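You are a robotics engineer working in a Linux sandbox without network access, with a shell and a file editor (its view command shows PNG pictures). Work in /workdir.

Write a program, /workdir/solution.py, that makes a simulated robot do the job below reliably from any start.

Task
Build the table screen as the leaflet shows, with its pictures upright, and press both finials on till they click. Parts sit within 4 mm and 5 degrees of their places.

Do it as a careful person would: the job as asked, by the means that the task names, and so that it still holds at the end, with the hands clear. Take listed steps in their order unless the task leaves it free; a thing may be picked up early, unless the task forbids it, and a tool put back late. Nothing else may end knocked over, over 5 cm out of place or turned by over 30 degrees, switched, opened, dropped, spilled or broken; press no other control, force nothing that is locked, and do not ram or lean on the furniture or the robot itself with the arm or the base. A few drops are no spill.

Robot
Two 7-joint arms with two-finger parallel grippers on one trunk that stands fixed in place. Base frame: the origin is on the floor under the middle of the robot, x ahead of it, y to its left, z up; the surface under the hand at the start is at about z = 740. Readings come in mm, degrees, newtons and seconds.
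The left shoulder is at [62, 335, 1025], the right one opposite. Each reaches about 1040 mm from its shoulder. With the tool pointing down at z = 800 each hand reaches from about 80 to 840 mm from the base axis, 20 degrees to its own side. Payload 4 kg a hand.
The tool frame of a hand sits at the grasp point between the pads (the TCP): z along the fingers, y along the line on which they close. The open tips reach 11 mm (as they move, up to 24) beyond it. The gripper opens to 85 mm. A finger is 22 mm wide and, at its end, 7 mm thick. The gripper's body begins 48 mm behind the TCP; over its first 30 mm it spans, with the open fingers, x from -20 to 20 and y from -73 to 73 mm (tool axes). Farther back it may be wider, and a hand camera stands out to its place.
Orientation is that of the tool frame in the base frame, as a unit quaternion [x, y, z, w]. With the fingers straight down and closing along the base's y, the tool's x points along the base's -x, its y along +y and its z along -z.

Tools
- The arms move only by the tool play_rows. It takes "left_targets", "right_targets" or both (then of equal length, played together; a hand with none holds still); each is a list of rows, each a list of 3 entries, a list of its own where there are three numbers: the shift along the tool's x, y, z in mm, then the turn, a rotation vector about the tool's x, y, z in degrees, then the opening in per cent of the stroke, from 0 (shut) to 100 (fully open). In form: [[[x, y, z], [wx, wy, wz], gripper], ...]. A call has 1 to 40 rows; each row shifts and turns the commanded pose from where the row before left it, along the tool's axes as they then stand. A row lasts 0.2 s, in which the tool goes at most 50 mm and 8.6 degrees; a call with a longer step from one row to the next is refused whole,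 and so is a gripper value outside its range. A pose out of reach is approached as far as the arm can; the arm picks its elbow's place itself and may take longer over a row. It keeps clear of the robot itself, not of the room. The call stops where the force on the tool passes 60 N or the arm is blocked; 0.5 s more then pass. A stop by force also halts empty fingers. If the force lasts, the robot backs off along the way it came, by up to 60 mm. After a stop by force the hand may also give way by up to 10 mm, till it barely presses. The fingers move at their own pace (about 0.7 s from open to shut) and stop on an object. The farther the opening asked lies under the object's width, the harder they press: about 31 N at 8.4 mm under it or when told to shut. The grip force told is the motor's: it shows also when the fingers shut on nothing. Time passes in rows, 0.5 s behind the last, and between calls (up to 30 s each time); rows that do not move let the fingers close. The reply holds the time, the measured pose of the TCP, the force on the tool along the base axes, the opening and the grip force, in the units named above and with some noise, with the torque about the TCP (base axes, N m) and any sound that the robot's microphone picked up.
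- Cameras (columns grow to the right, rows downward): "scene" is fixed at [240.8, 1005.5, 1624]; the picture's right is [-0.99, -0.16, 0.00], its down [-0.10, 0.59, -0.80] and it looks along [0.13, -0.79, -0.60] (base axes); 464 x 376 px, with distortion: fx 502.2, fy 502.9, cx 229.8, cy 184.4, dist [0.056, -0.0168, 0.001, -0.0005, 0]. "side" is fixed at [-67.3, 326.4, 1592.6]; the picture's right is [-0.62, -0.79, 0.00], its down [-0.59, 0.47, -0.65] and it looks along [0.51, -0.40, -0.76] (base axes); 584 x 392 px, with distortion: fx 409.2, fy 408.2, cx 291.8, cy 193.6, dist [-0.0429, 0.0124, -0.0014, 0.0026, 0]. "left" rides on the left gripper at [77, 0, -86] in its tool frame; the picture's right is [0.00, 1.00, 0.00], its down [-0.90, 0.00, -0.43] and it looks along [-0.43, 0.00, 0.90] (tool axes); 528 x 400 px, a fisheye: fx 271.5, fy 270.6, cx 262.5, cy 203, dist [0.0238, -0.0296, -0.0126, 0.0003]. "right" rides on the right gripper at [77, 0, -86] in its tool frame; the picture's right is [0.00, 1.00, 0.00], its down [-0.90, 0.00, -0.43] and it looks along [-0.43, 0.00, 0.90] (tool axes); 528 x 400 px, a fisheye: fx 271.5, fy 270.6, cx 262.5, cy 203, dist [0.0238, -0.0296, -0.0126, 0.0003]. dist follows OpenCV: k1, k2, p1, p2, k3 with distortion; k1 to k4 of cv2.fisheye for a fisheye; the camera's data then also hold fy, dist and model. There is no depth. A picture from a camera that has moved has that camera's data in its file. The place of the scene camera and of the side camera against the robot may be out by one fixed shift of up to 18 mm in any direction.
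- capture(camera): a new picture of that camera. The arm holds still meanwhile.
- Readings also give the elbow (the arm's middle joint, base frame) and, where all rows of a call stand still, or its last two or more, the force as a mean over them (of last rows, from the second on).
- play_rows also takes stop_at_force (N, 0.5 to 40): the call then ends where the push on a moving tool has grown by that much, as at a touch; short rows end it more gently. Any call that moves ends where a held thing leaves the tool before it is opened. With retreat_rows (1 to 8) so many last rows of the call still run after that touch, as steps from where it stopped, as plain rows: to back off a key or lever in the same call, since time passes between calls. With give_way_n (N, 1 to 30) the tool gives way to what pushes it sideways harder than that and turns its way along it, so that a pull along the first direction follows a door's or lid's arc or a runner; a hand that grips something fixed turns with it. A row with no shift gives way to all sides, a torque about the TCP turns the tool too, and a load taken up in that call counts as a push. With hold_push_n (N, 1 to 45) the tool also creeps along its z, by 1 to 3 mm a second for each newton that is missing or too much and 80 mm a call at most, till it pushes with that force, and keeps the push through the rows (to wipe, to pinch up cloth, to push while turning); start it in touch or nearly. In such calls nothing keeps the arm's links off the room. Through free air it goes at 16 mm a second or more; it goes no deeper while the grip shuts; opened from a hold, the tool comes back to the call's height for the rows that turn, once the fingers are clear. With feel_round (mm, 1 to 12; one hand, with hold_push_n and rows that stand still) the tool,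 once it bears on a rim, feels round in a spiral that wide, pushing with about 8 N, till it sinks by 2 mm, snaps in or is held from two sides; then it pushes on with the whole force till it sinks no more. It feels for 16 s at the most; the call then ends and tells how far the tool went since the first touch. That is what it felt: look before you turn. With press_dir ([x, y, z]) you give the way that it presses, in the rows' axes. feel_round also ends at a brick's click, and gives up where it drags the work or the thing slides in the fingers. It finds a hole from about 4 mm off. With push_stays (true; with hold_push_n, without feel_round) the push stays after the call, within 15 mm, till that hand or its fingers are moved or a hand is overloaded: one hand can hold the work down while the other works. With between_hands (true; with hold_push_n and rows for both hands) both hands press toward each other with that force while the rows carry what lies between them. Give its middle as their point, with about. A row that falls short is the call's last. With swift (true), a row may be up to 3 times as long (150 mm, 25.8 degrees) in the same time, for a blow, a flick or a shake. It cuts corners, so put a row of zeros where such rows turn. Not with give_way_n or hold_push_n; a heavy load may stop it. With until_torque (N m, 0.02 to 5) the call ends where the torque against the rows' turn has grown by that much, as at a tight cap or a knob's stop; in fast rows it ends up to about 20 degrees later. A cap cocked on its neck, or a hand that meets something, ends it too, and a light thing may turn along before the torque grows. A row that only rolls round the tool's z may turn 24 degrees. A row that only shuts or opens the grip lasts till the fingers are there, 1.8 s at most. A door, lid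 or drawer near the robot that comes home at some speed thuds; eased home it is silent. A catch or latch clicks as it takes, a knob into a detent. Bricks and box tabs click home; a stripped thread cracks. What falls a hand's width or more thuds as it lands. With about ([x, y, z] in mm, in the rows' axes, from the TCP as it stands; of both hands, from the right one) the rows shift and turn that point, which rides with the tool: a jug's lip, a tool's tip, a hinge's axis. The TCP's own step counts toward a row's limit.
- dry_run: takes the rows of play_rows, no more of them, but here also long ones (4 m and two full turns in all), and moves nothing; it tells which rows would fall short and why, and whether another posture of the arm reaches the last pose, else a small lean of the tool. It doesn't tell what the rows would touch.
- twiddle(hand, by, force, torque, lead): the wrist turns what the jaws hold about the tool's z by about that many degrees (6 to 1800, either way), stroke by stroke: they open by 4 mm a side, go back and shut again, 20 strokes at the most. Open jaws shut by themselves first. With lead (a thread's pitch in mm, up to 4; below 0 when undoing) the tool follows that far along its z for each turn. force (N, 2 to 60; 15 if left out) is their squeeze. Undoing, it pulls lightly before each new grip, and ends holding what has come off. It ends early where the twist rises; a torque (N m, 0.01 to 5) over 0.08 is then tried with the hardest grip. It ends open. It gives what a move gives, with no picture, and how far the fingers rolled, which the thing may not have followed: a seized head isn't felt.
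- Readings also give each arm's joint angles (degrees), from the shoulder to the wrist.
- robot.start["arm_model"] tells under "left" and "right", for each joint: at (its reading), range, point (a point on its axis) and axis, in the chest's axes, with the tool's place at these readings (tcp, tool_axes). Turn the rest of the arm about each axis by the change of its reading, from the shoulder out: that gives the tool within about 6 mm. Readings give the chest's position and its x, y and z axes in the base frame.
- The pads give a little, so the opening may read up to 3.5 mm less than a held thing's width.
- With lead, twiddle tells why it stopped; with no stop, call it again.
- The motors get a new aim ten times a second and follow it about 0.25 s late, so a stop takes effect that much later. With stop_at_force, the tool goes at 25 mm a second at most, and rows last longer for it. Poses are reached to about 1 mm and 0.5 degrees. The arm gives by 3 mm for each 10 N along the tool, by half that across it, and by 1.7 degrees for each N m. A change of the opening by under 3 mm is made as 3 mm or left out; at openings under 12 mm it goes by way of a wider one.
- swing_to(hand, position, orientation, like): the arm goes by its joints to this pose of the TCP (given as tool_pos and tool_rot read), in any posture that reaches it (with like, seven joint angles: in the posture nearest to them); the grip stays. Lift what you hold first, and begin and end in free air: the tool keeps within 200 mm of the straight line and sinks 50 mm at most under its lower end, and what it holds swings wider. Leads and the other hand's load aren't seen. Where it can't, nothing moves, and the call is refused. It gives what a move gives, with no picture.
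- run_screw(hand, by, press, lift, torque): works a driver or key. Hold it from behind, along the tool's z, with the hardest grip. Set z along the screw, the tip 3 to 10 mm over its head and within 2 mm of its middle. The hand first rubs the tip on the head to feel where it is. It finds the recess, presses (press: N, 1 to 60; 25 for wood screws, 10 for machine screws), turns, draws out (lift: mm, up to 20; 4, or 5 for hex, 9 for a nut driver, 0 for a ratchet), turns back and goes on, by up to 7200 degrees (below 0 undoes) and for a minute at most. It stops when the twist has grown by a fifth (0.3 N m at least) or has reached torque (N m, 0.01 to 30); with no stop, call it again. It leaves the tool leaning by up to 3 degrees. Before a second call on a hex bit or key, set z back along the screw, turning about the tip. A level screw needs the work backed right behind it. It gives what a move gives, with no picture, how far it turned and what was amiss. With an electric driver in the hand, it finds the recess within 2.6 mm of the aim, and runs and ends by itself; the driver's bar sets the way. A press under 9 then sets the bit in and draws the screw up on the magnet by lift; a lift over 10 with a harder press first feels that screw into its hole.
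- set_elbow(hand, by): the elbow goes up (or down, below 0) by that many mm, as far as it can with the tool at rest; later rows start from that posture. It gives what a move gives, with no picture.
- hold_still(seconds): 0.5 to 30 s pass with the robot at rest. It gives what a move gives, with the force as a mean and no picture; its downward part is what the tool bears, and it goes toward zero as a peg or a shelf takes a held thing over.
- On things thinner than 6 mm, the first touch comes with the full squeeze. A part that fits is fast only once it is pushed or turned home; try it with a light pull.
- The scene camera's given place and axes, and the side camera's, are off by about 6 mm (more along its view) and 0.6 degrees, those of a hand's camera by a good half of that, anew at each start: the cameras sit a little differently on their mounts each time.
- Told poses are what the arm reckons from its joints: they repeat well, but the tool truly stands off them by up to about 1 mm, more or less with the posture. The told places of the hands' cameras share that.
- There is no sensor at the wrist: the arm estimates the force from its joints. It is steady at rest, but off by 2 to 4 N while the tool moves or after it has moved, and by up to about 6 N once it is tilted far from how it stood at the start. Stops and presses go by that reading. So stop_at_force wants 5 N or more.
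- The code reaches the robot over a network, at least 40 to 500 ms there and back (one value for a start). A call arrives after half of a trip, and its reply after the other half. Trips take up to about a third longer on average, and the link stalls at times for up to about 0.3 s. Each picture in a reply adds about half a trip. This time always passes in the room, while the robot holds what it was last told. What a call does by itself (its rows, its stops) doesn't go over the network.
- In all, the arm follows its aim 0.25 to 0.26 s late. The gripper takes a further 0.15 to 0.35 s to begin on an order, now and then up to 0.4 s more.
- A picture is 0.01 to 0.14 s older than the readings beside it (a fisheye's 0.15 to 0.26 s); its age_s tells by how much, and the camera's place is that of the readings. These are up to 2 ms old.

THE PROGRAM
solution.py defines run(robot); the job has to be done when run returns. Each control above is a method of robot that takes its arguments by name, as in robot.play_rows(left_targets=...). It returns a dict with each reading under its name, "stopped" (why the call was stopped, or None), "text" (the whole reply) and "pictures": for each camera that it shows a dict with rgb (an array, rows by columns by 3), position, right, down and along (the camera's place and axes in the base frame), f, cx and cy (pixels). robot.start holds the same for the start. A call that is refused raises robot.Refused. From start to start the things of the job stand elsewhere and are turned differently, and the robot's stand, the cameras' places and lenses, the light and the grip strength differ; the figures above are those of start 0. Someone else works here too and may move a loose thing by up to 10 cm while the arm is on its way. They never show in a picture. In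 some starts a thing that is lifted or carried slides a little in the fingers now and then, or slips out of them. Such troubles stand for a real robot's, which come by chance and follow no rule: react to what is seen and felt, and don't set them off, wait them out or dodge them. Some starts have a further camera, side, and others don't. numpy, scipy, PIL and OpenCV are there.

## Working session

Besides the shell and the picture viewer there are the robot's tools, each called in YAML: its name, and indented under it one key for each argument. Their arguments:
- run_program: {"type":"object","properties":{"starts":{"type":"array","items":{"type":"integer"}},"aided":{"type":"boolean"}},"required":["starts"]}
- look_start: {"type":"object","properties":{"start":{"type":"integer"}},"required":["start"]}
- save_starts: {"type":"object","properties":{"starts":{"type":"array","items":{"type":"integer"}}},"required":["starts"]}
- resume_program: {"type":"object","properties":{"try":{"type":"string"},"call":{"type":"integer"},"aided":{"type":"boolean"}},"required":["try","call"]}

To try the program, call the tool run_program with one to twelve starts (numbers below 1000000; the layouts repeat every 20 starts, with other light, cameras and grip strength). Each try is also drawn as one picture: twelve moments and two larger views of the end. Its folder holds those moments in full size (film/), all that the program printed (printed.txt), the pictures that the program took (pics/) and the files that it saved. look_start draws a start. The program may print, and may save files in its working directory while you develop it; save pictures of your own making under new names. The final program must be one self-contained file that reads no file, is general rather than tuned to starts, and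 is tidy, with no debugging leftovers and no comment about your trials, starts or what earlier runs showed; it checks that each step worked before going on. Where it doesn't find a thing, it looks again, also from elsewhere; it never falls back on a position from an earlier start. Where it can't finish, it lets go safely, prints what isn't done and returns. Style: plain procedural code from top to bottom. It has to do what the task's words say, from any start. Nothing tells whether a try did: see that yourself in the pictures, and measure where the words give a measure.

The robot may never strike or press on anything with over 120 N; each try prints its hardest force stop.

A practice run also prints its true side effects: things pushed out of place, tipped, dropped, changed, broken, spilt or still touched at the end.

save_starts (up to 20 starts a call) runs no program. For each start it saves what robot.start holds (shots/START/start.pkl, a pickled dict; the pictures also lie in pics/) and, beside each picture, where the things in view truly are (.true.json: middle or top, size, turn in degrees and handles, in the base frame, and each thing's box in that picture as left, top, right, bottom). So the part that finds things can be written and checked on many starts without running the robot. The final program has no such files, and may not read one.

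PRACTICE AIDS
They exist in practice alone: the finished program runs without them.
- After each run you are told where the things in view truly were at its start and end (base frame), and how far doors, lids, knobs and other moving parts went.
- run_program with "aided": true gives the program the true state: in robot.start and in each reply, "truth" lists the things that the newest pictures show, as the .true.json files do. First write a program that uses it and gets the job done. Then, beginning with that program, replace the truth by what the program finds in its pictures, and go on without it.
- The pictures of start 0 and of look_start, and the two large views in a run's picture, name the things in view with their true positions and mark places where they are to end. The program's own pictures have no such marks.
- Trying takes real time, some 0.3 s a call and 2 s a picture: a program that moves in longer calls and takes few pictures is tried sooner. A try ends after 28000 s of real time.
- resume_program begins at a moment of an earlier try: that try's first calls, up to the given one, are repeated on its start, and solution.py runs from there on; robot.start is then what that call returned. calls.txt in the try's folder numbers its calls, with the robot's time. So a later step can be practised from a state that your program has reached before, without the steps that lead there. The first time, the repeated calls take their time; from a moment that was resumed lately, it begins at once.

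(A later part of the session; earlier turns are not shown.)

run_program:
  starts: [160]

```text
start 160: the program ran to its end; ended at 1119 s after 552 calls; force stops 0; side effects: none; picture: runs/028_start160/film.png
truly, at the start (base frame, mm): screen base middle [389.0, -8.0, 756.0], turned -127.0 degrees; carved brace middle [415.0, -182.0, 789.0], turned -90.0 degrees; carved brace middle [414.0, -244.0, 789.0], turned -90.0 degrees; carved brace middle [414.0, -306.0, 789.0], turned -90.0 degrees; carved brace middle [414.0, -368.0, 789.0], turned -90.0 degrees; grooved post middle [503.0, -225.0, 851.0], turned 180.0 degrees; grooved post middle [502.0, -325.0, 851.0], turned 180.0 degrees; narrow panel middle [466.0, 299.0, 769.0], turned -91.0 degrees; middle rail middle [406.0, 300.0, 756.0], turned -91.0 degrees; plum blossom panel middle [536.0, 298.0, 801.0], turned -91.0 degrees; top rail middle [337.0, 278.0, 767.0], turned 69.0 degrees; brass finial middle [340.0, -291.0, 758.0], turned 74.0 degrees; brass finial middle [539.0, -268.0, 758.0], turned -62.0 degrees; post board middle [433.0, -275.0, 755.0], turned -90.0 degrees; panel board middle [441.0, 300.0, 751.0], turned -91.0 degrees; screen leaflet middle [776.0, -10.0, 873.0], turned -71.0 degrees
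truly, at the end (base frame, mm): screen base middle [389.0, -7.0, 756.0], turned -127.0 degrees; carved brace middle [367.0, -91.0, 798.0], turned -127.0 degrees; carved brace middle [314.0, -51.0, 798.0], turned 53.0 degrees; carved brace middle [463.0, 36.0, 798.0], turned -127.0 degrees; carved brace middle [410.0, 76.0, 798.0], turned 53.0 degrees; grooved post middle [341.0, -71.0, 854.0], turned 53.0 degrees; grooved post middle [437.0, 56.0, 854.0], turned -127.0 degrees; narrow panel middle [389.0, -8.0, 793.0], turned -127.0 degrees; middle rail middle [389.0, -8.0, 820.0], turned -127.0 degrees; plum blossom panel middle [389.0, -8.0, 879.0], turned -127.0 degrees; top rail middle [389.0, -8.0, 951.0], turned 53.0 degrees; brass finial middle [339.0, -74.0, 960.0], turned -44.0 degrees; brass finial middle [439.0, 59.0, 960.0], turned -74.0 degrees; panel board middle [441.0, 300.0, 751.0], turned -91.0 degrees; post board middle [432.0, -275.0, 755.0], turned -90.0 degrees
The screen is built.
```

```bash
cd /workdir; grep -n -A14 "DROP middle" runs/027_start141/notes.txt | cut -c1-330 | sed 's/"stopped in row.*got"//' | head -40; cat tools/dbg.py tools/evalr.py tools/t17.py tools/last.py
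```

```text
57:[330 t584] DROP middle rail 0.3 [ 415.  274. 1040.]
58-[331 t585] stop: None ['heard: thud'] [[1.1, 1.6, -0.8], [0.5, -0.9, -1.5]]
59-[333 t587] seat_part TROUBLE the middle rail slipped out of the left hand
60-[333 t587] fit_part TROUBLE the middle rail slipped out of the left hand
61-[362 t667] survey [('base', 0), ('brace', 0.85), ('brace', 0.82), ('brace', 0.87), ('brace', 0.93), ('post', 0.84), ('post', 0.81), ('narrow p', 0.85), ('leaflet', 0.87), ('post boa', 0.89), ('panel bo', 0.78), ('plum pan', 0.85), ('top rail', 0.62), ('finial', 0.68), ('middle r', 0.77), ('finial', 0.51)]
62-[371 t705] around - middle rail 0.0 0.81 d [ 0.2 -0.5  0.   0.   0.  -0.1] E[ 0.2 -0.  -0.2] y-0.4 t0.0/0 
63-[377 t714] close l middle rail [0.38 0.04] 0.78 d [-0.4  0.1  0.  -0.   0.   0. ] E[ 0.2 -0.4 -0.2] y-0.4 t0.0/0 
64-[381 t720] grip l middle rail 16.8 cost 2.0
65-[390 t752] meas l middle rail 1.0 0.89 d [ 0.9 -0.4  0.5 -0.  -0.2 -0.1] E[0.5 0.2 0.5] y-0.2 t0.1/0 | base E[ 0.5 -0.6  0.8] y0.3 t0.0/0 p[-0.3  0.1] p[-0.1 -0.2]
66-[395 t757] meas l middle rail 1.0 0.85 d [-0.8  0.1  0.2 -0.   0.1  0. ] E[ 1.  -0.3  0.6] y-0.6 t0.0/0 | base E[ 0.8 -0.8  1.1] y0.3 t0.1/0 p[-0.2 -0. ] p[ 0.  -0.2]
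67-[400 t762] meas l middle rail 1.0 0.84 d [ 0.2  0.1 -0.  -0.   0.  -0. ] E[ 0.9 -0.2  0.3] y-0.6 t0.0/0 | base E[ 0.4 -0.5  0.8] y0.3 t0.0/0 p[-0.2 -0.1] p[ 0.4 -0.2]
68-[408 t780] seat l middle rail 0.0 0.74 d [ -0.8  -0.1 -22.9   0.1   0.   -0.2] E[ 1.9 -0.6  0.2] y0.2 t0.1/0 | base E[ 0.8 -0.6  0.7] y0.2 t0.1/0 p[0. 0.] p[0. 0.]
69-[414 t798] close l plum panel [0.46 0.  ] 0.91 d [-0.2 -0.4 -0.   0.   0.  -0. ] E[ 0.6 -1.3 -0. ] y-0.4 t0.0/0 
70-[418 t804] grip l plum panel 5.6 cost 0.0
71-[421 t813] DROP plum panel 0.7 [ 417.   96. 1115.]
import sys,glob,pickle,types,time,os
import numpy as np
from PIL import Image,ImageDraw
np.set_printoptions(precision=2,suppress=True,linewidth=200)
def source():
    return ''.join(open(f).read() for f in sorted(glob.glob('/workdir/src/[a-z]_*.py')))
def module():
    m=types.ModuleType('sol'); open('/tmp/sol_src.py','w').write(source()); exec(compile(source(),'/tmp/sol_src.py','exec'),m.__dict__); return m
def draw(m,view,items,others,scale=2,crop=None,margin=25,gain=1.0):
    im=Image.fromarray(np.clip(view['rgb']*gain,0,255).astype(np.uint8)); im=im.resize((im.width*scale,im.height*scale),Image.BICUBIC); d=ImageDraw.Draw(im); allp=[]
    for it in items:
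        e=m.outline(view,it,others)
        if not len(e['points']): continue
        T=m.inverse(view['pose'])@it['pose']; q,n,f,off=m.find_edges(view,e,T,2); p=m.to_pixels(view,m.carry(T,e['points'])); allp.append(p)
        for a,ok,o in zip((p+.5)*scale,f,off):
            c=(0,255,0) if ok and abs(o)<.8 else (255,255,0) if ok else (255,0,255); d.rectangle([a[0]-.5,a[1]-.5,a[0]+.5,a[1]+.5],fill=c)
    if crop is True and allp:
        p=np.vstack(allp); crop=(max(0,p[:,0].min()-margin),max(0,p[:,1].min()-margin),min(528,p[:,0].max()+margin),min(400,p[:,1].max()+margin))
    if crop and crop is not True: im=im.crop([int(c*scale) for c in crop])
    return im.rotate(180)
def pack(ims,out='/workdir/v/a.png',width=1800):
    x=y=h=0; pos=[]
    for im in ims:
        if x+im.width>width and x: x=0;y+=h+2;h=0
        pos.append((x,y)); x+=im.width+2; h=max(h,im.height)
    W=Image.new('RGB',(max(p[0]+i.width for p,i in zip(pos,ims)),y+h))
    for p,im in zip(pos,ims): W.paste(im,p)
    W.save(out)
def oldview(m,f,width=85.1):
    r=pickle.load(open(f,'rb')); h=list(r['pictures'])[0]; T=m.shift(*r['pose'][0]); T[:3,:3]=r['pose'][1]
    if 'read' in r: width=r['read'][h+'_gripper_width']
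    v=m.make_view(r['pictures'][h],h,T,width); v['r']=r; return v
def rundir(s,lo=8,hi=10):
    return sorted(d for d in glob.glob(f'/workdir/runs/*_start{s}') if lo<=int(os.path.basename(d)[:3])<=hi)[-1]
def load_run(m,d):
    """views (with 'truth','call') of a recorded run"""
    L=pickle.load(open(d+'/log.pkl','rb')); st=L[0][2]; m.set_up_arms(st); V=[]
    files=sorted(f for f in glob.glob(d+'/pics/*.png') if not os.path.basename(f).startswith('000')); k=0
    first=[]
    for h in m.HANDS:
        a=m.arms[h]; v=m.make_view(st['pictures'][h],h,a['pose'],a['width']); v['reading']=a['pose']; v['call']=0; first.append(v)
    for i,(n,kw,o) in enumerate(L[1:],1):
        if not isinstance(o,dict): continue
        if n=='capture':
            h=kw['camera']; p=dict(o['pictures'][h]); p['rgb']=np.array(Image.open(files[k]).convert('RGB')); k+=1
            if h not in m.HANDS: continue
            a=m.arms[h]; v=m.make_view(p,h,a['pose'],a['width']); v['reading']=a['pose']; v['truth']=o.get('truth'); v['call']=i; V.append(v)
        elif 'left_tool_pos' in o: m.take_readings(o)
    return L,first,V
import copy,json
NAME={'base':'screen base','brace':'carved brace','post':'grooved post','plum panel':'plum blossom panel','finial':'brass finial','leaflet':'screen leaflet'}
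class Run:
    """replays measure / look_closely snapshots offline"""
    def __init__(s,m,d):
        s.m=m; s.d='/workdir/runs/'+d; s.L=pickle.load(open(s.d+'/log.pkl','rb')); s.S=pickle.load(open(s.d+'/snaps.pkl','rb'))
        s.Refused=RuntimeError
        caps=[i for i,e in enumerate(s.L) if e[0]=='capture' and isinstance(e[2],dict)]
        s.files={}
        fs=sorted((f for f in glob.glob(s.d+'/pics/*.png') if not os.path.basename(f).startswith('000')),key=lambda f:int(os.path.basename(f).split('_')[0]))
        for i in caps:
            f=f"{s.d}/pics/{i:03d}_{s.L[i][1]['camera']}.png"
            s.files[i]=f
        if not all(os.path.exists(f) for f in s.files.values()): s.files=dict(zip(caps,fs))
    def restore(s,snap):
        m=s.m; st=copy.deepcopy(snap[3]); m.scene[:]=[dict(i,shape=m.SHAPES[i['kind']]) for i in st[0]]
        for h,a in st[1].items(): m.arms[h]=dict({"lag":0.0},**a); m.arms[h]=dict(m.arms[h],held=None if a['held'] is None else m.scene[a['held']])
        s.i=snap[1]
        return [m.scene[a[1]] if isinstance(a,tuple) and a[:1]==('item',) and a[1] is not None else a for a in snap[2]]
    def hold_still(s,**k):
        s.i+=1; assert s.L[s.i][0]=='hold_still',s.L[s.i][0]; s.truth=s.L[s.i][2].get('truth') or []; return s.L[s.i][2]
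    def capture(s,camera):
        s.i+=1; n,k,o=s.L[s.i]; assert n=='capture' and k['camera']==camera
        p=dict(o['pictures'][camera]); p['rgb']=np.array(Image.open(s.files[s.i]).convert('RGB')); s.truth=s.truth+(o.get('truth') or [])
        return dict(o,pictures={camera:p})
    def snaps(s,name,call=None): return [x for x in s.S if x[0]==name and (call is None or x[1]<call<=x[1]+3)]
    def true(s,it):
        c=[t for t in s.truth if t['name']==NAME.get(it['kind'],it['kind'])]
        p=s.m.middle_of(it); return min(c,key=lambda t:np.linalg.norm(p-t['centre'])) if c else None
def spy(m):
    if not hasattr(m,'_look'):
        m._look=m.look
        def look(*a): m.VIEWS=m._look(*a); return m.VIEWS
        m.look=look
"""replays surveys offline: usage evalr.py RUN[:k] ...  (k-th survey, default all)"""
import sys; sys.path.insert(0,'/workdir/tools')
from dbg import *
from multiprocessing import Pool
def views_between(m,R,a,b):
    V=[]; truth=[]
    for i in range(a+1,b+1):
        n,k,o=R.L[i]
        if n=='hold_still':
            R.i=i-1; V+=m.look(R,R.L[i+1][1]['camera']); truth=truth+R.truth
    return V,truth
def one(arg):
    run,*ks=arg.split(':'); m=module(); R=Run(m,run); out=[]
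    S=[(x,(R.S+[(0,len(R.L)-1)])[j+1][1]) for j,x in enumerate(R.S) if x[0]=='survey']
    for k,(sn,end) in enumerate(S):
        if ks and str(k) not in ks: continue
        if k>2 and not ks: break
        R.restore(sn)
        for a in m.arms.values(): a.setdefault('offset',None)
        if m.holder(): continue
        if k==0:
            m.set_up_arms(R.L[0][2])
            for h in m.HANDS: m.learn_table_looks(m.make_view(R.L[0][2]['pictures'][h],h,m.where(h),m.arms[h]['width']))
        V,truth=views_between(m,R,sn[1],end); V=V[:8]
        if os.environ.get('SET'): exec(os.environ['SET'],m.__dict__)
        t=time.time()
        try: m.recognise(V)
        except m.Trouble as e: out.append(f'{run} {k} TROUBLE {e}'); continue
        R.truth=truth; s=f'{run} s{k} {time.time()-t:.0f}s'
        for it in m.scene[3:]:
            if 'seat' in it: continue
            tr=R.true(it); e=np.linalg.norm(m.middle_of(it)-tr['centre']) if tr else -1
            if e>(8 if it['kind']!='leaflet' else 25) or it.get('share',1)<0.5 or (tr and it['kind']!='finial' and abs(np.degrees(np.arccos(min(1,abs(it['pose'][2,2]))))-min(tr['tilt'],180-tr['tilt']))>12): s+=f" | {it['kind']} err {e:.0f} sh {it.get('share',0):.2f}"
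        for kind in dict(m.SEATS):
            d=sum(p==kind for p,_ in m.SEATS)-len(m.of_kind(kind))
            if d: s+=f' | MISSING {d} {kind}'
        out.append(s)
    return out
if __name__=='__main__':
    for o in Pool(2).imap(one,sys.argv[1:]):
        for l in o: print(l,flush=True)
"""replays look_around fits: RUN[:first k]"""
import sys; sys.path.insert(0,'/workdir/tools')
from dbg import *
from multiprocessing import Pool
def one(arg):
    run,*ks=arg.split(':'); m=module(); R=Run(m,run); out=[]
    for j,sn in enumerate(R.S):
        if sn[0]!='look_around' or (ks and not any(int(k)-12<sn[1]<=int(k) for k in ks)): continue
        it=R.restore(sn)[0]; end=(R.S+[(0,len(R.L)-1)])[j+1][1]; V=[];T=[]
        for i in range(sn[1]+1,end+1):
            if R.L[i][0]=='hold_still' and len(V)<3 and R.L[i+1][0]=='capture': R.i=i-1; V+=m.look(R,R.L[i+1][1]['camera']); T+=R.truth
        if len(V)<3: continue
        if os.environ.get('KIND') and it['kind'] not in os.environ['KIND']: continue
        R.truth=T; t=time.time(); box=[]
        d=m.find_again(it,lambda:box.append(m.tell_apart(it,V)) or box[0]); tr=R.true(it)
        ax=it['pose'][:3,2] if it['kind']=='finial' else it['pose'][:3,0]
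        out.append(f"{run} {sn[1]} {it['kind']} {time.time()-t:.0f}s moved {np.array(d)} sh {box[0]['share'] if box[0] else 0:.2f} E {m.middle_of(it)-tr['centre'] if tr else None} tilt {np.degrees(np.arccos(min(1,it['pose'][2,2]))):.0f}/{tr and tr['tilt']} up {it['pose'][2,:3]}")
        if os.environ.get('DRAW'): pack([draw(m,v,[it],m.scene,3,crop=True) for v in V])
    return out
if __name__=='__main__':
    for o in Pool(2).imap(one,sys.argv[1:]):
        for l in o: print(l,flush=True)
"""crops of the last survey pictures round a part's true place: RUN:name[:call] ..."""
import sys; sys.path.insert(0,'/workdir/tools')
from dbg import *
ims=[]
for arg in sys.argv[1:]:
    run,kind,*c=arg.split(':'); m=module(); R=Run(m,run); m.set_up_arms(R.L[0][2]); top=int(c[0]) if c else len(R.L); got=[]
    for i in sorted(R.files,reverse=True):
        if i>top: continue
        o=R.L[i][2]; h=R.L[i][1]['camera']; T=[t for t in o.get('truth',[]) if t['name']==NAME.get(kind,kind)]
        if not T: continue
        t=max(T,key=lambda t:t['tilt']); 
        if kind in("brace","post") and t["tilt"]<3 and not c: continue
        p=dict(o['pictures'][h]); p['rgb']=np.array(Image.open(R.files[i]).convert('RGB')); v=m.make_view(p,h,np.eye(4),85); q=m.project(v,np.array(t['centre'],float))
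        if not m.in_picture(v,q): continue
        d=np.linalg.norm(v['pose'][:3,3]-t['centre']); r=int(271*(m.SHAPES[kind]['radius']+50)/d)
        got.append((d,Image.fromarray(p['rgb']).crop((q[0]-r,q[1]-r,q[0]+r,q[1]+r)).resize((350,350),Image.BICUBIC).rotate(180),i,t))
        if len(got)==8: break
    got=sorted(got,key=lambda g:g[0])[:5]; print(arg,[g[2] for g in got],{k:got[0][3][k] for k in('centre','yaw','tilt','foot_top_z')}); ims+=[g[1] for g in got]+[Image.new('RGB',(350,350))]*(5-len(got))
pack(ims)
```

```bash
cd /workdir; cat > tools/n.sh <<'E'
#!/bin/bash
# n.sh RUN from to [width]
sed -n "$2,$3p" /workdir/runs/$1/notes.txt | sed -E 's/\["stopped in row[^]]*\]//; s/: the force on the tool changed.*got//' | cut -c1-${4:-210}
E
chmod +x tools/n.sh; tools/n.sh 027_start141 71 112 260
```

```text
[421 t813] DROP plum panel 0.7 [ 417.   96. 1115.]
[422 t814] stop: None ['heard: thud'] [[0.1, 0.1, 0.3], [1.5, 0.8, 0.3]]
[424 t816] seat_part TROUBLE the plum panel slipped out of the left hand
[424 t816] fit_part TROUBLE the plum panel slipped out of the left hand
[453 t902] survey [('base', 0), ('brace', 0.85), ('brace', 0.82), ('brace', 0.87), ('brace', 0.93), ('post', 0.84), ('post', 0.81), ('narrow p', 0.85), ('middle r', 0.77), ('leaflet', 0.86), ('post boa', 0.88), ('panel bo', 0.72), ('top rail', 0.62), ('finial'
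[462 t935] around - plum panel 0.0 0.64 d [  -0.3    0.8    1.8 -179.1   -0.9   -0.3] E[-0.4 -0.3  0.1] y-0.4 t59.3/60 
[466 t955] close l plum panel [1.3  0.16] 0.87 d [ 0.3  0.6  1.1  0.  -0.1  0.1] E[-0.8 -1.5  0.1] y-0.2 t59.3/60 
[470 t961] grip l plum panel 12.5 cost 25.0
[488 t1018] grip r plum panel 5.6 cost 2.0
[491 t1024] HAND OVER True
[500 t1048] meas r plum panel 1.0 0.85 d [ 1.2 -0.2  0.6 -0.1 -0.3 -0.1] E[ 0.  -1.4 -0.4] y-0.1 t0.6/1 | base E[ 0.4 -1.4  0.5] y0.2 t0.0/0 p[-0.2  0.1] p[ 0.3 -0.1]
[505 t1054] meas r plum panel 1.0 0.85 d [ 0.2  0.1 -0.1  0.1 -0.1 -0.1] E[-0.2 -1.4 -0.4] y-0.1 t0.1/0 | base E[ 0.4 -1.2  0.4] y0.1 t0.0/0 p[-0.3  0.2] p[ 0.3 -0.2]
[510 t1059] meas r plum panel 1.0 0.82 d [-0.  -0.2  0.1  0.   0.2  0.1] E[-0.4 -2.1 -0. ] y-0.0 t0.2/0 | base E[ 0.4 -1.5  0.4] y0.2 t0.0/0 p[-0.4 -0. ] p[ 0.2 -0.2]
[518 t1079] seat r plum panel 0.0 0.91 d [ 0.5 -0.1  0.3 -0.1 -0.1  0.1] E[-1.2 -0.5  2.4] y0.2 t0.1/4 | base E[ 0.6 -1.6  1. ] y0.2 t0.1/0 p[ 0. -0.] p[ 0. -0.]
[527 t1098] around - top rail 0.0 0.75 d [ 0.  0.  0.  0.  0. -0.] E[ 0.4 -0.2  0. ] y0.0 t0.0/0 
[531 t1112] close l top rail [1.3  0.05] 0.72 d [-0.8  1.   0.  -0.  -0.   0.1] E[-0.6 -1.1  0. ] y0.1 t0.0/0 
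[535 t1118] grip l top rail 22.1 cost 1.0
[544 t1153] meas l top rail 1.0 0.72 d [ 0.2 -0.2  0.4  0.1  0.2 -0.1] E[ 0.  -0.3  0.5] y-0.2 t0.2/0 | base E[ 0.4 -0.3  0.5] y0.0 t0.2/0 p[-0.3 -0.8] p[2.3 0.4]
[549 t1159] meas l top rail 1.0 0.71 d [-0.3  0.2  0.3  0.1  0.1 -0.1] E[-0.2 -0.4  0.3] y0.3 t0.4/1 | base E[ 0.2 -0.4  0.6] y0.1 t0.2/0 p[-0.3 -0.4] p[2.3 0.3]
[551 t1163] stop: stopped in row 8 (left hand)  [[0.5, -0.7, 2.4], [2.3, 0.8, 1.0]]
[555 t1165] meas l top rail 1.0 0.7 d [-0.3  0.2 -0.3 -0.   0.2  0.1] E[-0.5 -1.1 -0.3] y0.4 t0.2/0 | base E[ 0.3 -0.5  0.5] y0.0 t0.2/0 p[-0.4 -0.5] p[2.8 0.3]
[557 t1169] stop: stopped in row 8 (left hand)  [[-0.5, 0.7, 2.2], [2.2, 1.0, 0.7]]
[561 t1171] meas l top rail 1.0 0.67 d [ 0.5  0.  -0.1  0.   0.2 -0. ] E[-0.2 -0.9 -0.4] y0.3 t0.2/0 | base E[ 0.1 -0.5  0.7] y0.0 t0.2/0 p[-0.5 -0.6] p[2.8 0.3]
[563 t1175] stop: stopped in row 8 (left hand)  [[-0.1, 0.9, 2.5], [2.1, 0.7, 1.0]]
[567 t1177] meas l top rail 1.0 0.68 d [ 0.3  0.  -0.6 -0.1  0.1 -0. ] E[-0.7 -1.2 -0.4] y0.3 t0.2/0 | base E[-0.1 -0.5  0.7] y0.0 t0.2/0 p[-0.5 -0.6] p[3.1 0.2]
[569 t1181] stop: stopped in row 9 (left hand)  [[-0.4, 0.5, 1.9], [2.2, 0.3, 0.6]]
[573 t1184] meas l top rail 1.0 0.71 d [-0.1 -0.3  0.4  0.1  0.2  0. ] E[-0.2 -0.8 -0.3] y-0.2 t0.1/0 | base E[ 0.3 -0.3  0.6] y0.1 t0.2/0 p[-0.6 -0.5] p[3.5 0.3]
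[575 t1188] stop: stopped in row 8 (left hand)  [[-0.8, 0.2, 2.1], [2.2, 0.3, 0.7]]
[579 t1190] meas l top rail 1.0 0.7 d [-0.2  0.2 -0.7  0.   0.1 -0. ] E[-0.  -0.9  0. ] y-0.3 t0.1/0 | base E[ 0.3 -0.6  0.4] y0.1 t0.2/0 p[-0.6 -0.5] p[3.4 0.2]
[584 t1195] meas l top rail 1.0 0.73 d [ 0.9  0.   0.4 -0.   3.9  0. ] E[-0.6 -0.7  0.1] y0.2 t4.1/4 | base E[ 0.3 -0.3  0.3] y0.1 t0.2/0 p[-0.1 -0.2] p[3.1 0.3]
[588 t1198] meas l top rail 1.0 0.69 d [ 0.3  0.2 -0.4  0.   0.   0. ] E[-0.6 -0.8  0.5] y0.1 t3.9/4 | base E[ 0.1 -0.3  0.6] y0.0 t0.2/0 p[-0.3 -0.5] p[2.9 0.4]
[592 t1202] meas l top rail 1.0 0.71 d [-0.2 -0.  -0.4 -0.   0.1 -0.1] E[-0.4 -0.9  0.3] y-0.2 t0.3/1 | base E[ 0.4 -0.6  0.4] y0.0 t0.2/0 p[-0.3 -0.5] p[2.7 0.3]
[594 t1206] stop: stopped in row 7 (left hand)  [[-1.0, 0.1, 1.7], [2.2, 0.3, 0.6]]
[598 t1208] meas l top rail 1.0 0.68 d [-0.   0.1 -0.1 -0.   0.3 -0. ] E[-0.5 -1.2 -0.5] y-0.2 t0.2/0 | base E[ 0.3 -0.7  0.5] y0.0 t0.2/0 p[-0.5 -0.6] p[3.2 0.3]
[600 t1212] stop: stopped in row 8 (left hand)  [[-0.8, -0.3, 1.4], [2.3, 0.3, 0.5]]
[604 t1214] meas l top rail 1.0 0.66 d [0.3 0.  0.1 0.  0.1 0.1] E[-0.3 -1.5 -0.2] y-0.1 t0.2/0 | base E[ 0.2 -0.5  0.7] y0.0 t0.2/0 p[-0.6 -0.5] p[3.2 0.3]
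[609 t1219] meas l top rail 1.0 0.7 d [ 1.  -0.   0.7 -0.   3.5  0. ] E[-0.4 -0.7 -0.2] y0.2 t3.7/3 | base E[ 0.1 -0.6  0.6] y0.1 t0.2/0 p[-0.3 -0.4] p[3.1 0.2]
[613 t1223] meas l top rail 1.0 0.69 d [-0.1 -0.1 -0.8  0.   0.1 -0.1] E[-0.6 -1.3 -0.1] y0.3 t3.4/3 | base E[ 0.2 -0.6  0.5] y0.0 t0.2/0 p[-0.4 -0.5] p[2.8 0.3]
[617 t1226] meas l top rail 1.0 0.69 d [ 0.  -0.1  1.   0.  -0.1 -0.1] E[-0.1 -0.7 -0.1] y-0.2 t0.4/1 | base E[ 0.1 -0.5  0.7] y0.0 t0.2/0 p[-0.4 -0.5] p[2.8 0.3]
[619 t1230] stop: stopped in row 8 (left hand)  [[-0.3, 1.4, 1.9], [2.7, 1.2, 1.0]]
[623 t1232] meas l top rail 1.0 0.69 d [ 0.   0.  -0.5 -0.   0.4 -0. ] E[-0.7 -1.2 -0.7] y-0.2 t0.2/0 | base E[ 0.2 -0.7  0.6] y0.0 t0.2/0 p[-0.6 -0.7] p[3.1 0.3]
[625 t1236] stop: stopped in row 8 (left hand)  [[-1.2, 0.4, 2.1], [2.7, 1.9, 0.4]]
```

```bash
cd /workdir; grep -n "DROP\|made out" runs/027_start149/notes.txt | head -8; grep -n "DROP\|made out" runs/027_start151/notes.txt | head -20;
```

```text
4:[37 t106] DROP brace lift [ 437. -178.  851.]
15:[113 t264] DROP brace 0 [ 428. -240.  904.]
33:[233 t508] DROP brace 1 [ 469.  101. 1043.]
48:[337 t717] fit_part TROUBLE the brace could not be made out
60:[437 t902] fit_part TROUBLE the brace could not be made out
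72:[537 t1103] fit_part TROUBLE the brace could not be made out
84:[637 t1297] fit_part TROUBLE the brace could not be made out
96:[737 t1492] fit_part TROUBLE the brace could not be made out
10:[71 t184] DROP brace 1 [380.  46. 938.]
25:[176 t534] fit_part TROUBLE the brace could not be made out
37:[278 t861] fit_part TROUBLE the brace could not be made out
49:[380 t1211] fit_part TROUBLE the brace could not be made out
64:[489 t1518] DROP brace lift [ 458. -310.  850.]
126:[836 t2180] DROP finial lift [492. -93. 804.]
```

```bash
cd /workdir; tools/n.sh 027_start149 33 50 200; tools/n.sh 027_start151 10 30 200; tools/n.sh 027_start151 49 62 200; OMP_NUM_THREADS=1 python3 tools/last.py 027_start149:brace:337 027_start151:brace:176
```

```text
[233 t508] DROP brace 1 [ 469.  101. 1043.]
[234 t509] stop: None ['heard: thud'] [[0.9, -0.9, 0.5], [-1.7, -1.4, 0.2]]
[236 t512] seat_part TROUBLE the brace slipped out of the right hand
[236 t512] fit_part TROUBLE the brace slipped out of the right hand
[264 t587] survey [('base', 0), ('brace', 0.85), ('brace', 0.86), ('brace', 0.82), ('leaflet', 0.8), ('post boa', 0.85), ('panel bo', 0.8), ('post', 0.84), ('post', 0.8), ('plum pan', 0.87), ('narrow 
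[273 t609] around - brace 0.0 0.71 d [-1.8 -3.6  9.1  3.  -2.3 -5.2] E[ 0.  -0.6  1. ] y-0.7 t19.8/19 
[277 t617] close l brace [inf inf] 0 d [-0. -0.  0.  0. -0.  0.] E[ 0.  -0.6  1. ] y-0.7 t19.8/19 
[287 t634] around - brace 0.0 0.76 d [ 0.9  0.  -0.  -0.2  0.4  0.1] E[-0.9 -0.7  1.3] y-0.6 t19.3/19 
[292 t645] close l brace [inf inf] 0 d [ 0. -0.  0. -0. -0.  0.] E[-0.9 -0.7  1.3] y-0.6 t19.3/19 
[302 t658] around - brace 0.0 0.79 d [ 0.1 -0.3 -0.1  0.2 -0.2 -0.3] E[-1.  -0.4  1.2] y-1.0 t19.5/19 
[307 t669] close l brace [inf inf] 0 d [0. 0. 0. 0. 0. 0.] E[-1.  -0.4  1.2] y-1.0 t19.5/19 
[317 t682] around - brace 0.0 0.78 d [-0.2  0.2  0.1 -0.1  0.1  0.3] E[-0.8 -0.5  1.2] y-0.6 t19.4/19 
[322 t693] close l brace [inf inf] 0 d [ 0.  0.  0. -0. -0.  0.] E[-0.8 -0.5  1.2] y-0.6 t19.4/19 
[332 t706] around - brace 0.0 0.78 d [-0.2 -0.   0.   0.   0.1 -0.4] E[-0.7 -0.5  1.2] y-1.0 t19.3/19 
[337 t717] close l brace [inf inf] 0 d [ 0.  0.  0. -0.  0. -0.] E[-0.7 -0.5  1.2] y-1.0 t19.3/19 
[337 t717] fit_part TROUBLE the brace could not be made out
[364 t772] survey [('base', 0), ('brace', 0.85), ('brace', 0.86), ('brace', 0.82), ('leaflet', 0.79), ('post boa', 0.61), ('panel bo', 0.78), ('post', 0.77), ('post', 0.81), ('plum pan', 0.75), ('narr
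[373 t795] around - brace 0.0 0.71 d [-0.9 -0.5 -0.3  0.8 -0.9  0.6] E[ 0.3 -0.4  0.7] y-0.7 t19.6/19 
[71 t184] DROP brace 1 [380.  46. 938.]
[72 t185] stop: None ['heard: thud'] [[0.6, -1.5, -0.1], [-0.8, 1.7, 0.2]]
[74 t188] seat_part TROUBLE the brace slipped out of the right hand
[74 t188] fit_part TROUBLE the brace slipped out of the right hand
[101 t258] survey [('base', 0), ('brace', 0.87), ('leaflet', 0.88), ('post boa', 0.72), ('panel bo', 0.74), ('post', 0.85), ('post', 0.84), ('plum pan', 0.84), ('narrow p', 0.82), ('brace', 0.89), ('b
[110 t290] around - brace 0.0 0.75 d [-0.8  0.3  0.9  1.1  0.8  0.2] E[-0.8  1.2  0.1] y-0.4 t20.3/21 
[116 t304] close l brace [inf inf] 0 d [ 0.  0.  0. -0.  0. -0.] E[-0.8  1.2  0.1] y-0.4 t20.3/21 
[126 t330] around - brace 0.0 0.81 d [-0.3 -0.1 -0.7 -0.4  0.   0.2] E[-0.6  0.7 -0.4] y-0.2 t20.3/21 
[131 t359] close l brace [inf inf] 0 d [ 0.  0.  0. -0. -0.  0.] E[-0.6  0.7 -0.4] y-0.2 t20.3/21 
[141 t390] around - brace 0.0 0.82 d [-0.  -0.1 -0.2 -0.4  0.   0.1] E[-0.4  0.7 -0.6] y-0.1 t20.3/21 
[146 t417] close l brace [inf inf] 0 d [ 0.  0. -0. -0. -0.  0.] E[-0.4  0.7 -0.6] y-0.1 t20.3/21 
[156 t448] around - brace 0.0 0.79 d [-0.2  0.1 -0.1  0.4  0.1 -0.1] E[-0.4  0.5 -0.6] y-0.2 t20.5/21 
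[161 t476] close l brace [inf inf] 0 d [ 0.  0. -0.  0. -0.  0.] E[-0.4  0.5 -0.6] y-0.2 t20.5/21 
[171 t507] around - brace 0.0 0.83 d [ 0.2  0.2  0.1 -0.2 -0.1 -0.1] E[-0.7  0.7 -0.6] y-0.2 t20.4/21 
[176 t534] close l brace [inf inf] 0 d [ 0.  0.  0. -0.  0. -0.] E[-0.7  0.7 -0.6] y-0.2 t20.4/21 
[176 t534] fit_part TROUBLE the brace could not be made out
[203 t600] survey [('base', 0), ('brace', 0.87), ('leaflet', 0.83), ('post boa', 0.71), ('panel bo', 0.74), ('post', 0.8), ('post', 0.85), ('plum pan', 0.8), ('narrow p', 0.78), ('brace', 0.86), ('bra
[212 t616] around - brace 0.0 0.84 d [-0.6  0.1  0.1 -0.   0.6  0.8] E[-0.8  1.2 -0. ] y0.3 t20.3/21 
[218 t631] close l brace [inf inf] 0 d [ 0. -0.  0. -0.  0.  0.] E[-0.8  1.2 -0. ] y0.3 t20.3/21 
[228 t656] around - brace 0.0 0.81 d [-0.5  0.  -0.6  0.2 -0.  -0.8] E[-0.6  0.6 -0.4] y-0.5 t20.3/21 
[233 t684] close l brace [inf inf] 0 d [ 0.  0.  0.  0.  0. -0.] E[-0.6  0.6 -0.4] y-0.5 t20.3/21 
[380 t1211] fit_part TROUBLE the brace could not be made out
[407 t1288] survey [('base', 0), ('brace', 0.87), ('leaflet', 0.88), ('post boa', 0.73), ('panel bo', 0.74), ('post', 0.83), ('post', 0.85), ('plum pan', 0.84), ('narrow p', 0.83), ('brace', 0.88), ('
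[416 t1316] around - brace 0.0 0.8 d [-1.7 -0.5  1.1  0.4  0.7  0.1] E[-0.5  1.1  0.1] y0.2 t20.3/21 
[422 t1331] close l brace [inf inf] 0 d [ 0.  0.  0.  0. -0. -0.] E[-0.5  1.1  0.1] y0.2 t20.3/21 
[432 t1358] around - brace 0.0 0.82 d [-0.2  0.2 -0.8  0.2  0.1 -0.1] E[-0.6  0.6 -0.5] y0.0 t20.4/21 
[437 t1386] close l brace [inf inf] 0 d [ 0. -0. -0.  0.  0. -0.] E[-0.6  0.6 -0.5] y0.0 t20.4/21 
[447 t1417] around - brace 0.0 0.81 d [ 0.   0.   0.1 -0.4 -0.  -0. ] E[-0.6  0.7 -0.5] y0.0 t20.4/21 
[452 t1445] close l brace [0.95 0.17] 0.38 d [-0.   0.9 -0.   0.1  0.  -0.2] E[-1.6  0.4 -0.5] y-0.2 t20.4/21 
[456 t1452] grip l brace 10.1 cost 0.0
[462 t1474] meas l brace 1.0 0.79 d [0.1 0.2 0.9 0.1 0.4 0. ] E[-0.5  1.3  1.5] y-0.3 t0.2/0 | base E[0.  1.5 0.9] y-0.1 t0.0/0
[467 t1479] meas l brace 1.0 0.77 d [-0.2  0.  -0.4 -0.  -0.1 -0. ] E[-1.   1.5  0.7] y-0.3 t0.2/0 | base E[-0.2  1.3  0.8] y-0.2 t0.1/0
[472 t1485] meas l brace 1.0 0.7 d [-0.3 -0.1 -0.2  0.   0.3  0. ] E[-1.1  0.8  0. ] y-0.3 t0.4/0 | base E[-0.   1.   0.7] y-0.0 t0.0/0
[479 t1494] seat l brace 0.0 0.85 d [ 0.3  0.1  0.2  0.2 -0.2  0.2] E[-1.   2.  -0.1] y-0.1 t0.0/0 | base E[-0.2  1.7  0.8] y-0.1 t0.0/0
[483 t1507] close r brace [0.35 1.  ] 0.8 d [ 0.3 -0.2  0.  -0.   0.   1. ] E[0.6 1.2 0.6] y0.7 t0.0/0 
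027_start149:brace:337 [332, 317, 329, 314, 311] {'centre': [472.0, 104.0, 807.0], 'yaw': 97.0, 'tilt': 19, 'foot_top_z': [763.0, 851.0]}
027_start151:brace:176 [168, 156, 153, 150, 171] {'centre': [375.0, 67.0, 804.0], 'yaw': 15.0, 'tilt': 21, 'foot_top_z': [760.0, 848.0]}
```

View /workdir/v/a.png

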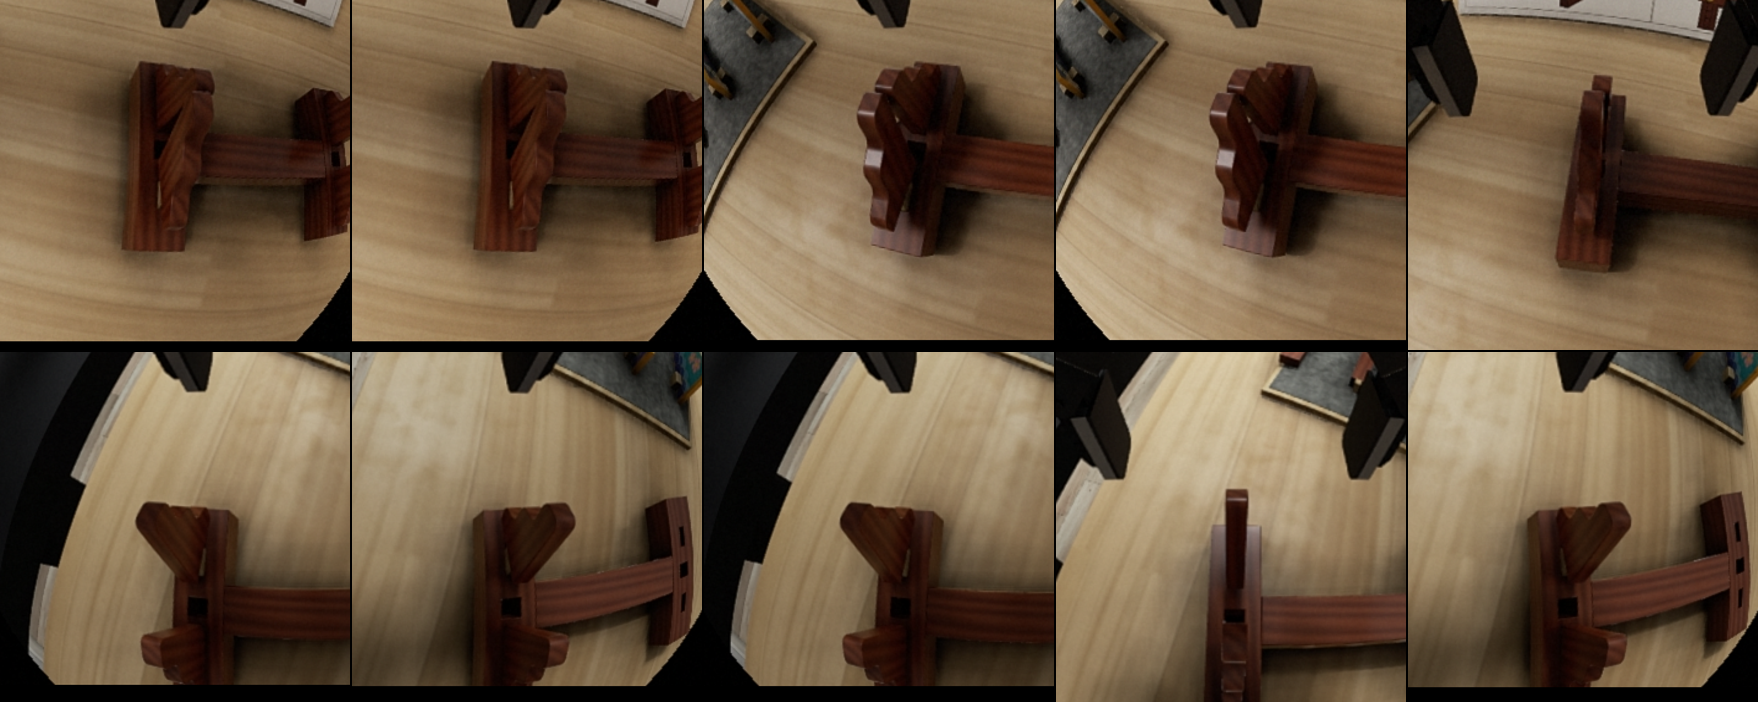

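```bash
cd /workdir; python3 - <<'E'
exec(open('/workdir/tools/ed.py').read())
sub(E,'''    """Takes a part with the hand and the grasp that choose() gives, chosen anew if it lies otherwise than thought."""
    kind = item["kind"]
    unsure = not in_rack(item)
    for _ in range(5):
        if unsure:
            look_around(robot, item)
''','''    """Takes a part with the hand and the grasp that choose() gives, chosen anew if it lies otherwise than thought.

    Two looks from three sides that agree count for more than the last one over the fingertips."""
    kind, unsure, sightings = item["kind"], not in_rack(item), []
    for _ in range(5):
        if unsure:
            look_around(robot, item)
            sightings.append(item["pose"])
''')
sub(E,'''            raise Trouble(f"the {kind} is no longer where it was")
        room = not unsure''','''            raise Trouble(f"the {kind} is no longer where it was")
        if unsure and sightings and count_near(sightings[-1], sightings) > 1:
            item["pose"], unsure = sightings[-1], False
        room = not unsure''')
E
grep -n "forearm\|blocked" runs/*/notes.txt | cut -c1-260 | head -20
```

```text
runs/027_start144/notes.txt:68:[373 t844] stop: stopped (right hand): the arm was blocked (forearm on something outside); the commanded pose is now the measured one ['the right forearm leant on something, up to 64 N', 'hardest press of base, trunk or arm so fa
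runs/027_start144/notes.txt:69:[373 t844] hand_over TROUBLE the right arm's swing ended early: stopped (right hand): the arm was blocked (forearm on something outside); the commanded pose is now the measured one
runs/027_start144/notes.txt:70:[373 t844] fit_part TROUBLE the right arm's swing ended early: stopped (right hand): the arm was blocked (forearm on something outside); the commanded pose is now the measured one
runs/027_start144/notes.txt:71:[374 t849] stop: None ['the right forearm leant on something, up to 54 N', 'hardest press of base, trunk or arm so far: 59 N', 'stops so far: 1'] [[-0.8, -2.1, 0.4], [1.2, 2.0, 1.9]]
```

```bash
cd /workdir; tools/n.sh 027_start144 58 80 300; python3 tools/calls.py runs/027_start144 366 378 330
```

```text
[361 t828] REFUSED swing_to it found no way there; nothing moved
[362 t828] REFUSED swing_to it found no way there; nothing moved
[363 t828] REFUSED swing_to it found no way there; nothing moved
[364 t828] REFUSED swing_to it found no way there; nothing moved
[366 t836] REFUSED swing_to it found no way there; nothing moved
[367 t836] REFUSED swing_to it found no way there; nothing moved
[368 t836] REFUSED swing_to it found no way there; nothing moved
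[369 t836] REFUSED swing_to it found no way there; nothing moved
[370 t836] REFUSED swing_to it found no way there; nothing moved
[371 t836] REFUSED swing_to it found no way there; nothing moved
[373 t844] stop: stopped (right hand): the arm was blocked (forearm on something outside); the commanded pose is now the measured one ['the right forearm leant on something, up to 64 N', 'hardest press of base, trunk or arm so far: 59 N', 'stops so far: 1', 'stopped (right hand): the arm was blocked
[373 t844] hand_over TROUBLE the right arm's swing ended early: stopped (right hand): the arm was blocked (forearm on something outside); the commanded pose is now the measured one
[373 t844] fit_part TROUBLE the right arm's swing ended early: stopped (right hand): the arm was blocked (forearm on something outside); the commanded pose is now the measured one
[374 t849] stop: None ['the right forearm leant on something, up to 54 N', 'hardest press of base, trunk or arm so far: 59 N', 'stops so far: 1'] [[-0.8, -2.1, 0.4], [1.2, 2.0, 1.9]]
[375 t850] stop: None ['hardest press of base, trunk or arm so far: 59 N', 'stops so far: 1'] [[-0.8, -2.0, 0.5], [0.1, 0.9, 1.3]]
[376 t851] stop: None ['hardest press of base, trunk or arm so far: 59 N', 'stops so far: 1'] [[-0.8, -2.0, 0.5], [-0.2, 1.0, 1.4]]
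[377 t856] stop: None ['hardest press of base, trunk or arm so far: 59 N', 'stops so far: 1'] [[0.4, -0.1, 1.0], [0.9, 1.1, 0.3]]
[378 t858] stop: None ['hardest press of base, trunk or arm so far: 59 N', 'stops so far: 1'] [[1.0, 0.0, -0.4], [0.9, 1.2, 0.3]]
[379 t859] stop: None ['hardest press of base, trunk or arm so far: 59 N', 'stops so far: 1'] [[1.0, 0.0, -0.5], [0.8, 1.1, 0.2]]
[382 t861] stop: None ['hardest press of base, trunk or arm so far: 59 N', 'stops so far: 1'] [[1.8, 0.5, 2.2], [0.8, 1.2, 0.3]]
[383 t862] stop: None ['hardest press of base, trunk or arm so far: 59 N', 'stops so far: 1'] [[1.8, 0.5, 2.3], [0.8, 1.1, 0.4]]
[386 t864] stop: None ['hardest press of base, trunk or arm so far: 59 N', 'stops so far: 1'] [[0.8, -2.0, 0.9], [0.8, 1.1, 0.2]]
[387 t866] stop: None ['hardest press of base, trunk or arm so far: 59 N', 'stops so far: 1'] [[0.8, -1.9, 1.4], [0.8, 1.1, 0.4]]
366 swing_to ('refused', 'it found no way there; nothing moved')
367 swing_to ('refused', 'it found no way there; nothing moved')
368 swing_to ('refused', 'it found no way there; nothing moved')
369 swing_to ('refused', 'it found no way there; nothing moved')
370 swing_to ('refused', 'it found no way there; nothing moved')
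371 swing_to ('refused', 'it found no way there; nothing moved')
372 play_ r 838.8 3r [ 61.3   6.3 -27.4] [0. 0. 0.] g0  -> [ 872.5 -372.4 1240.3] F [ 0.9 -0.6 -2.6] w 44.8 40.7 q [  3  35  -7  56  54  38 -51] 
373 swing r 844.1 [-22.3  14.8   0.   53.1   0.  112.  102.2] -> [ 644.3 -505.  1215.7] F [ 4.5 -2.1  0.7] w 44.8 40.3 q [-34  25 -14  52 -11  78  40] ['the right forearm leant on something, up to 64 N', 'hardest press of base, trunk or arm so far: 59 N', 'stops so far: 1', 'stopped (right hand): the arm was blocked (forearm on something outside); the commanded pose is now the measured one']
374 swing r 849.4 [ 15.7  37.2   0.  106.3 -88.   29.3 122.4] -> [595.4 -22.2 887.5] F [1.2 2.  1.9] w 44.8 40.2 q [ 15  37  -1 106 -87  29 122] ['the right forearm leant on something, up to 54 N', 'hardest press of base, trunk or arm so far: 59 N', 'stops so far: 1']
375 play_ r 850.4 2r [-24.6   0.   24.9] [0. 0. 0.] g0  -> [596.1 -22.5 851.8] F [0.1 0.9 1.3] w 44.8 40.8 q [ 14  42  -2 107 -96  29 133] ['hardest press of base, trunk or arm so far: 59 N', 'stops so far: 1']
376 play_ l 851.2 1r [0 0 0] [0 0 0] g26  -> [ 430.7  480.3 1099.7] F [-0.8 -2.   0.5] w 22.1 0.1 q [-23  12  -1  83   0  85 102] ['hardest press of base, trunk or arm so far: 59 N', 'stops so far: 1']
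377 swing l 856.0 [  4.4  65.8   0.   31.4 -41.1 102.5  23.5] -> [644.5  84.2 939.8] F [ 0.4 -0.1  1. ] w 22.1 0.0 q [  4  66  -1  31 -40 102  23] ['hardest press of base, trunk or arm so far: 59 N', 'stops so far: 1']
378 play_ l 858.2 4r [ 0.  0. 39.] [0. 0. 0.] g26 {'stop_at_force': 10} -> [630.1  60.6 912.8] F [ 1.   0.  -0.4] w 22.1 0.1 q [  6  64  -1  40 -40  96  26] ['hardest press of base, trunk or arm so far: 59 N', 'stops so far: 1']
```

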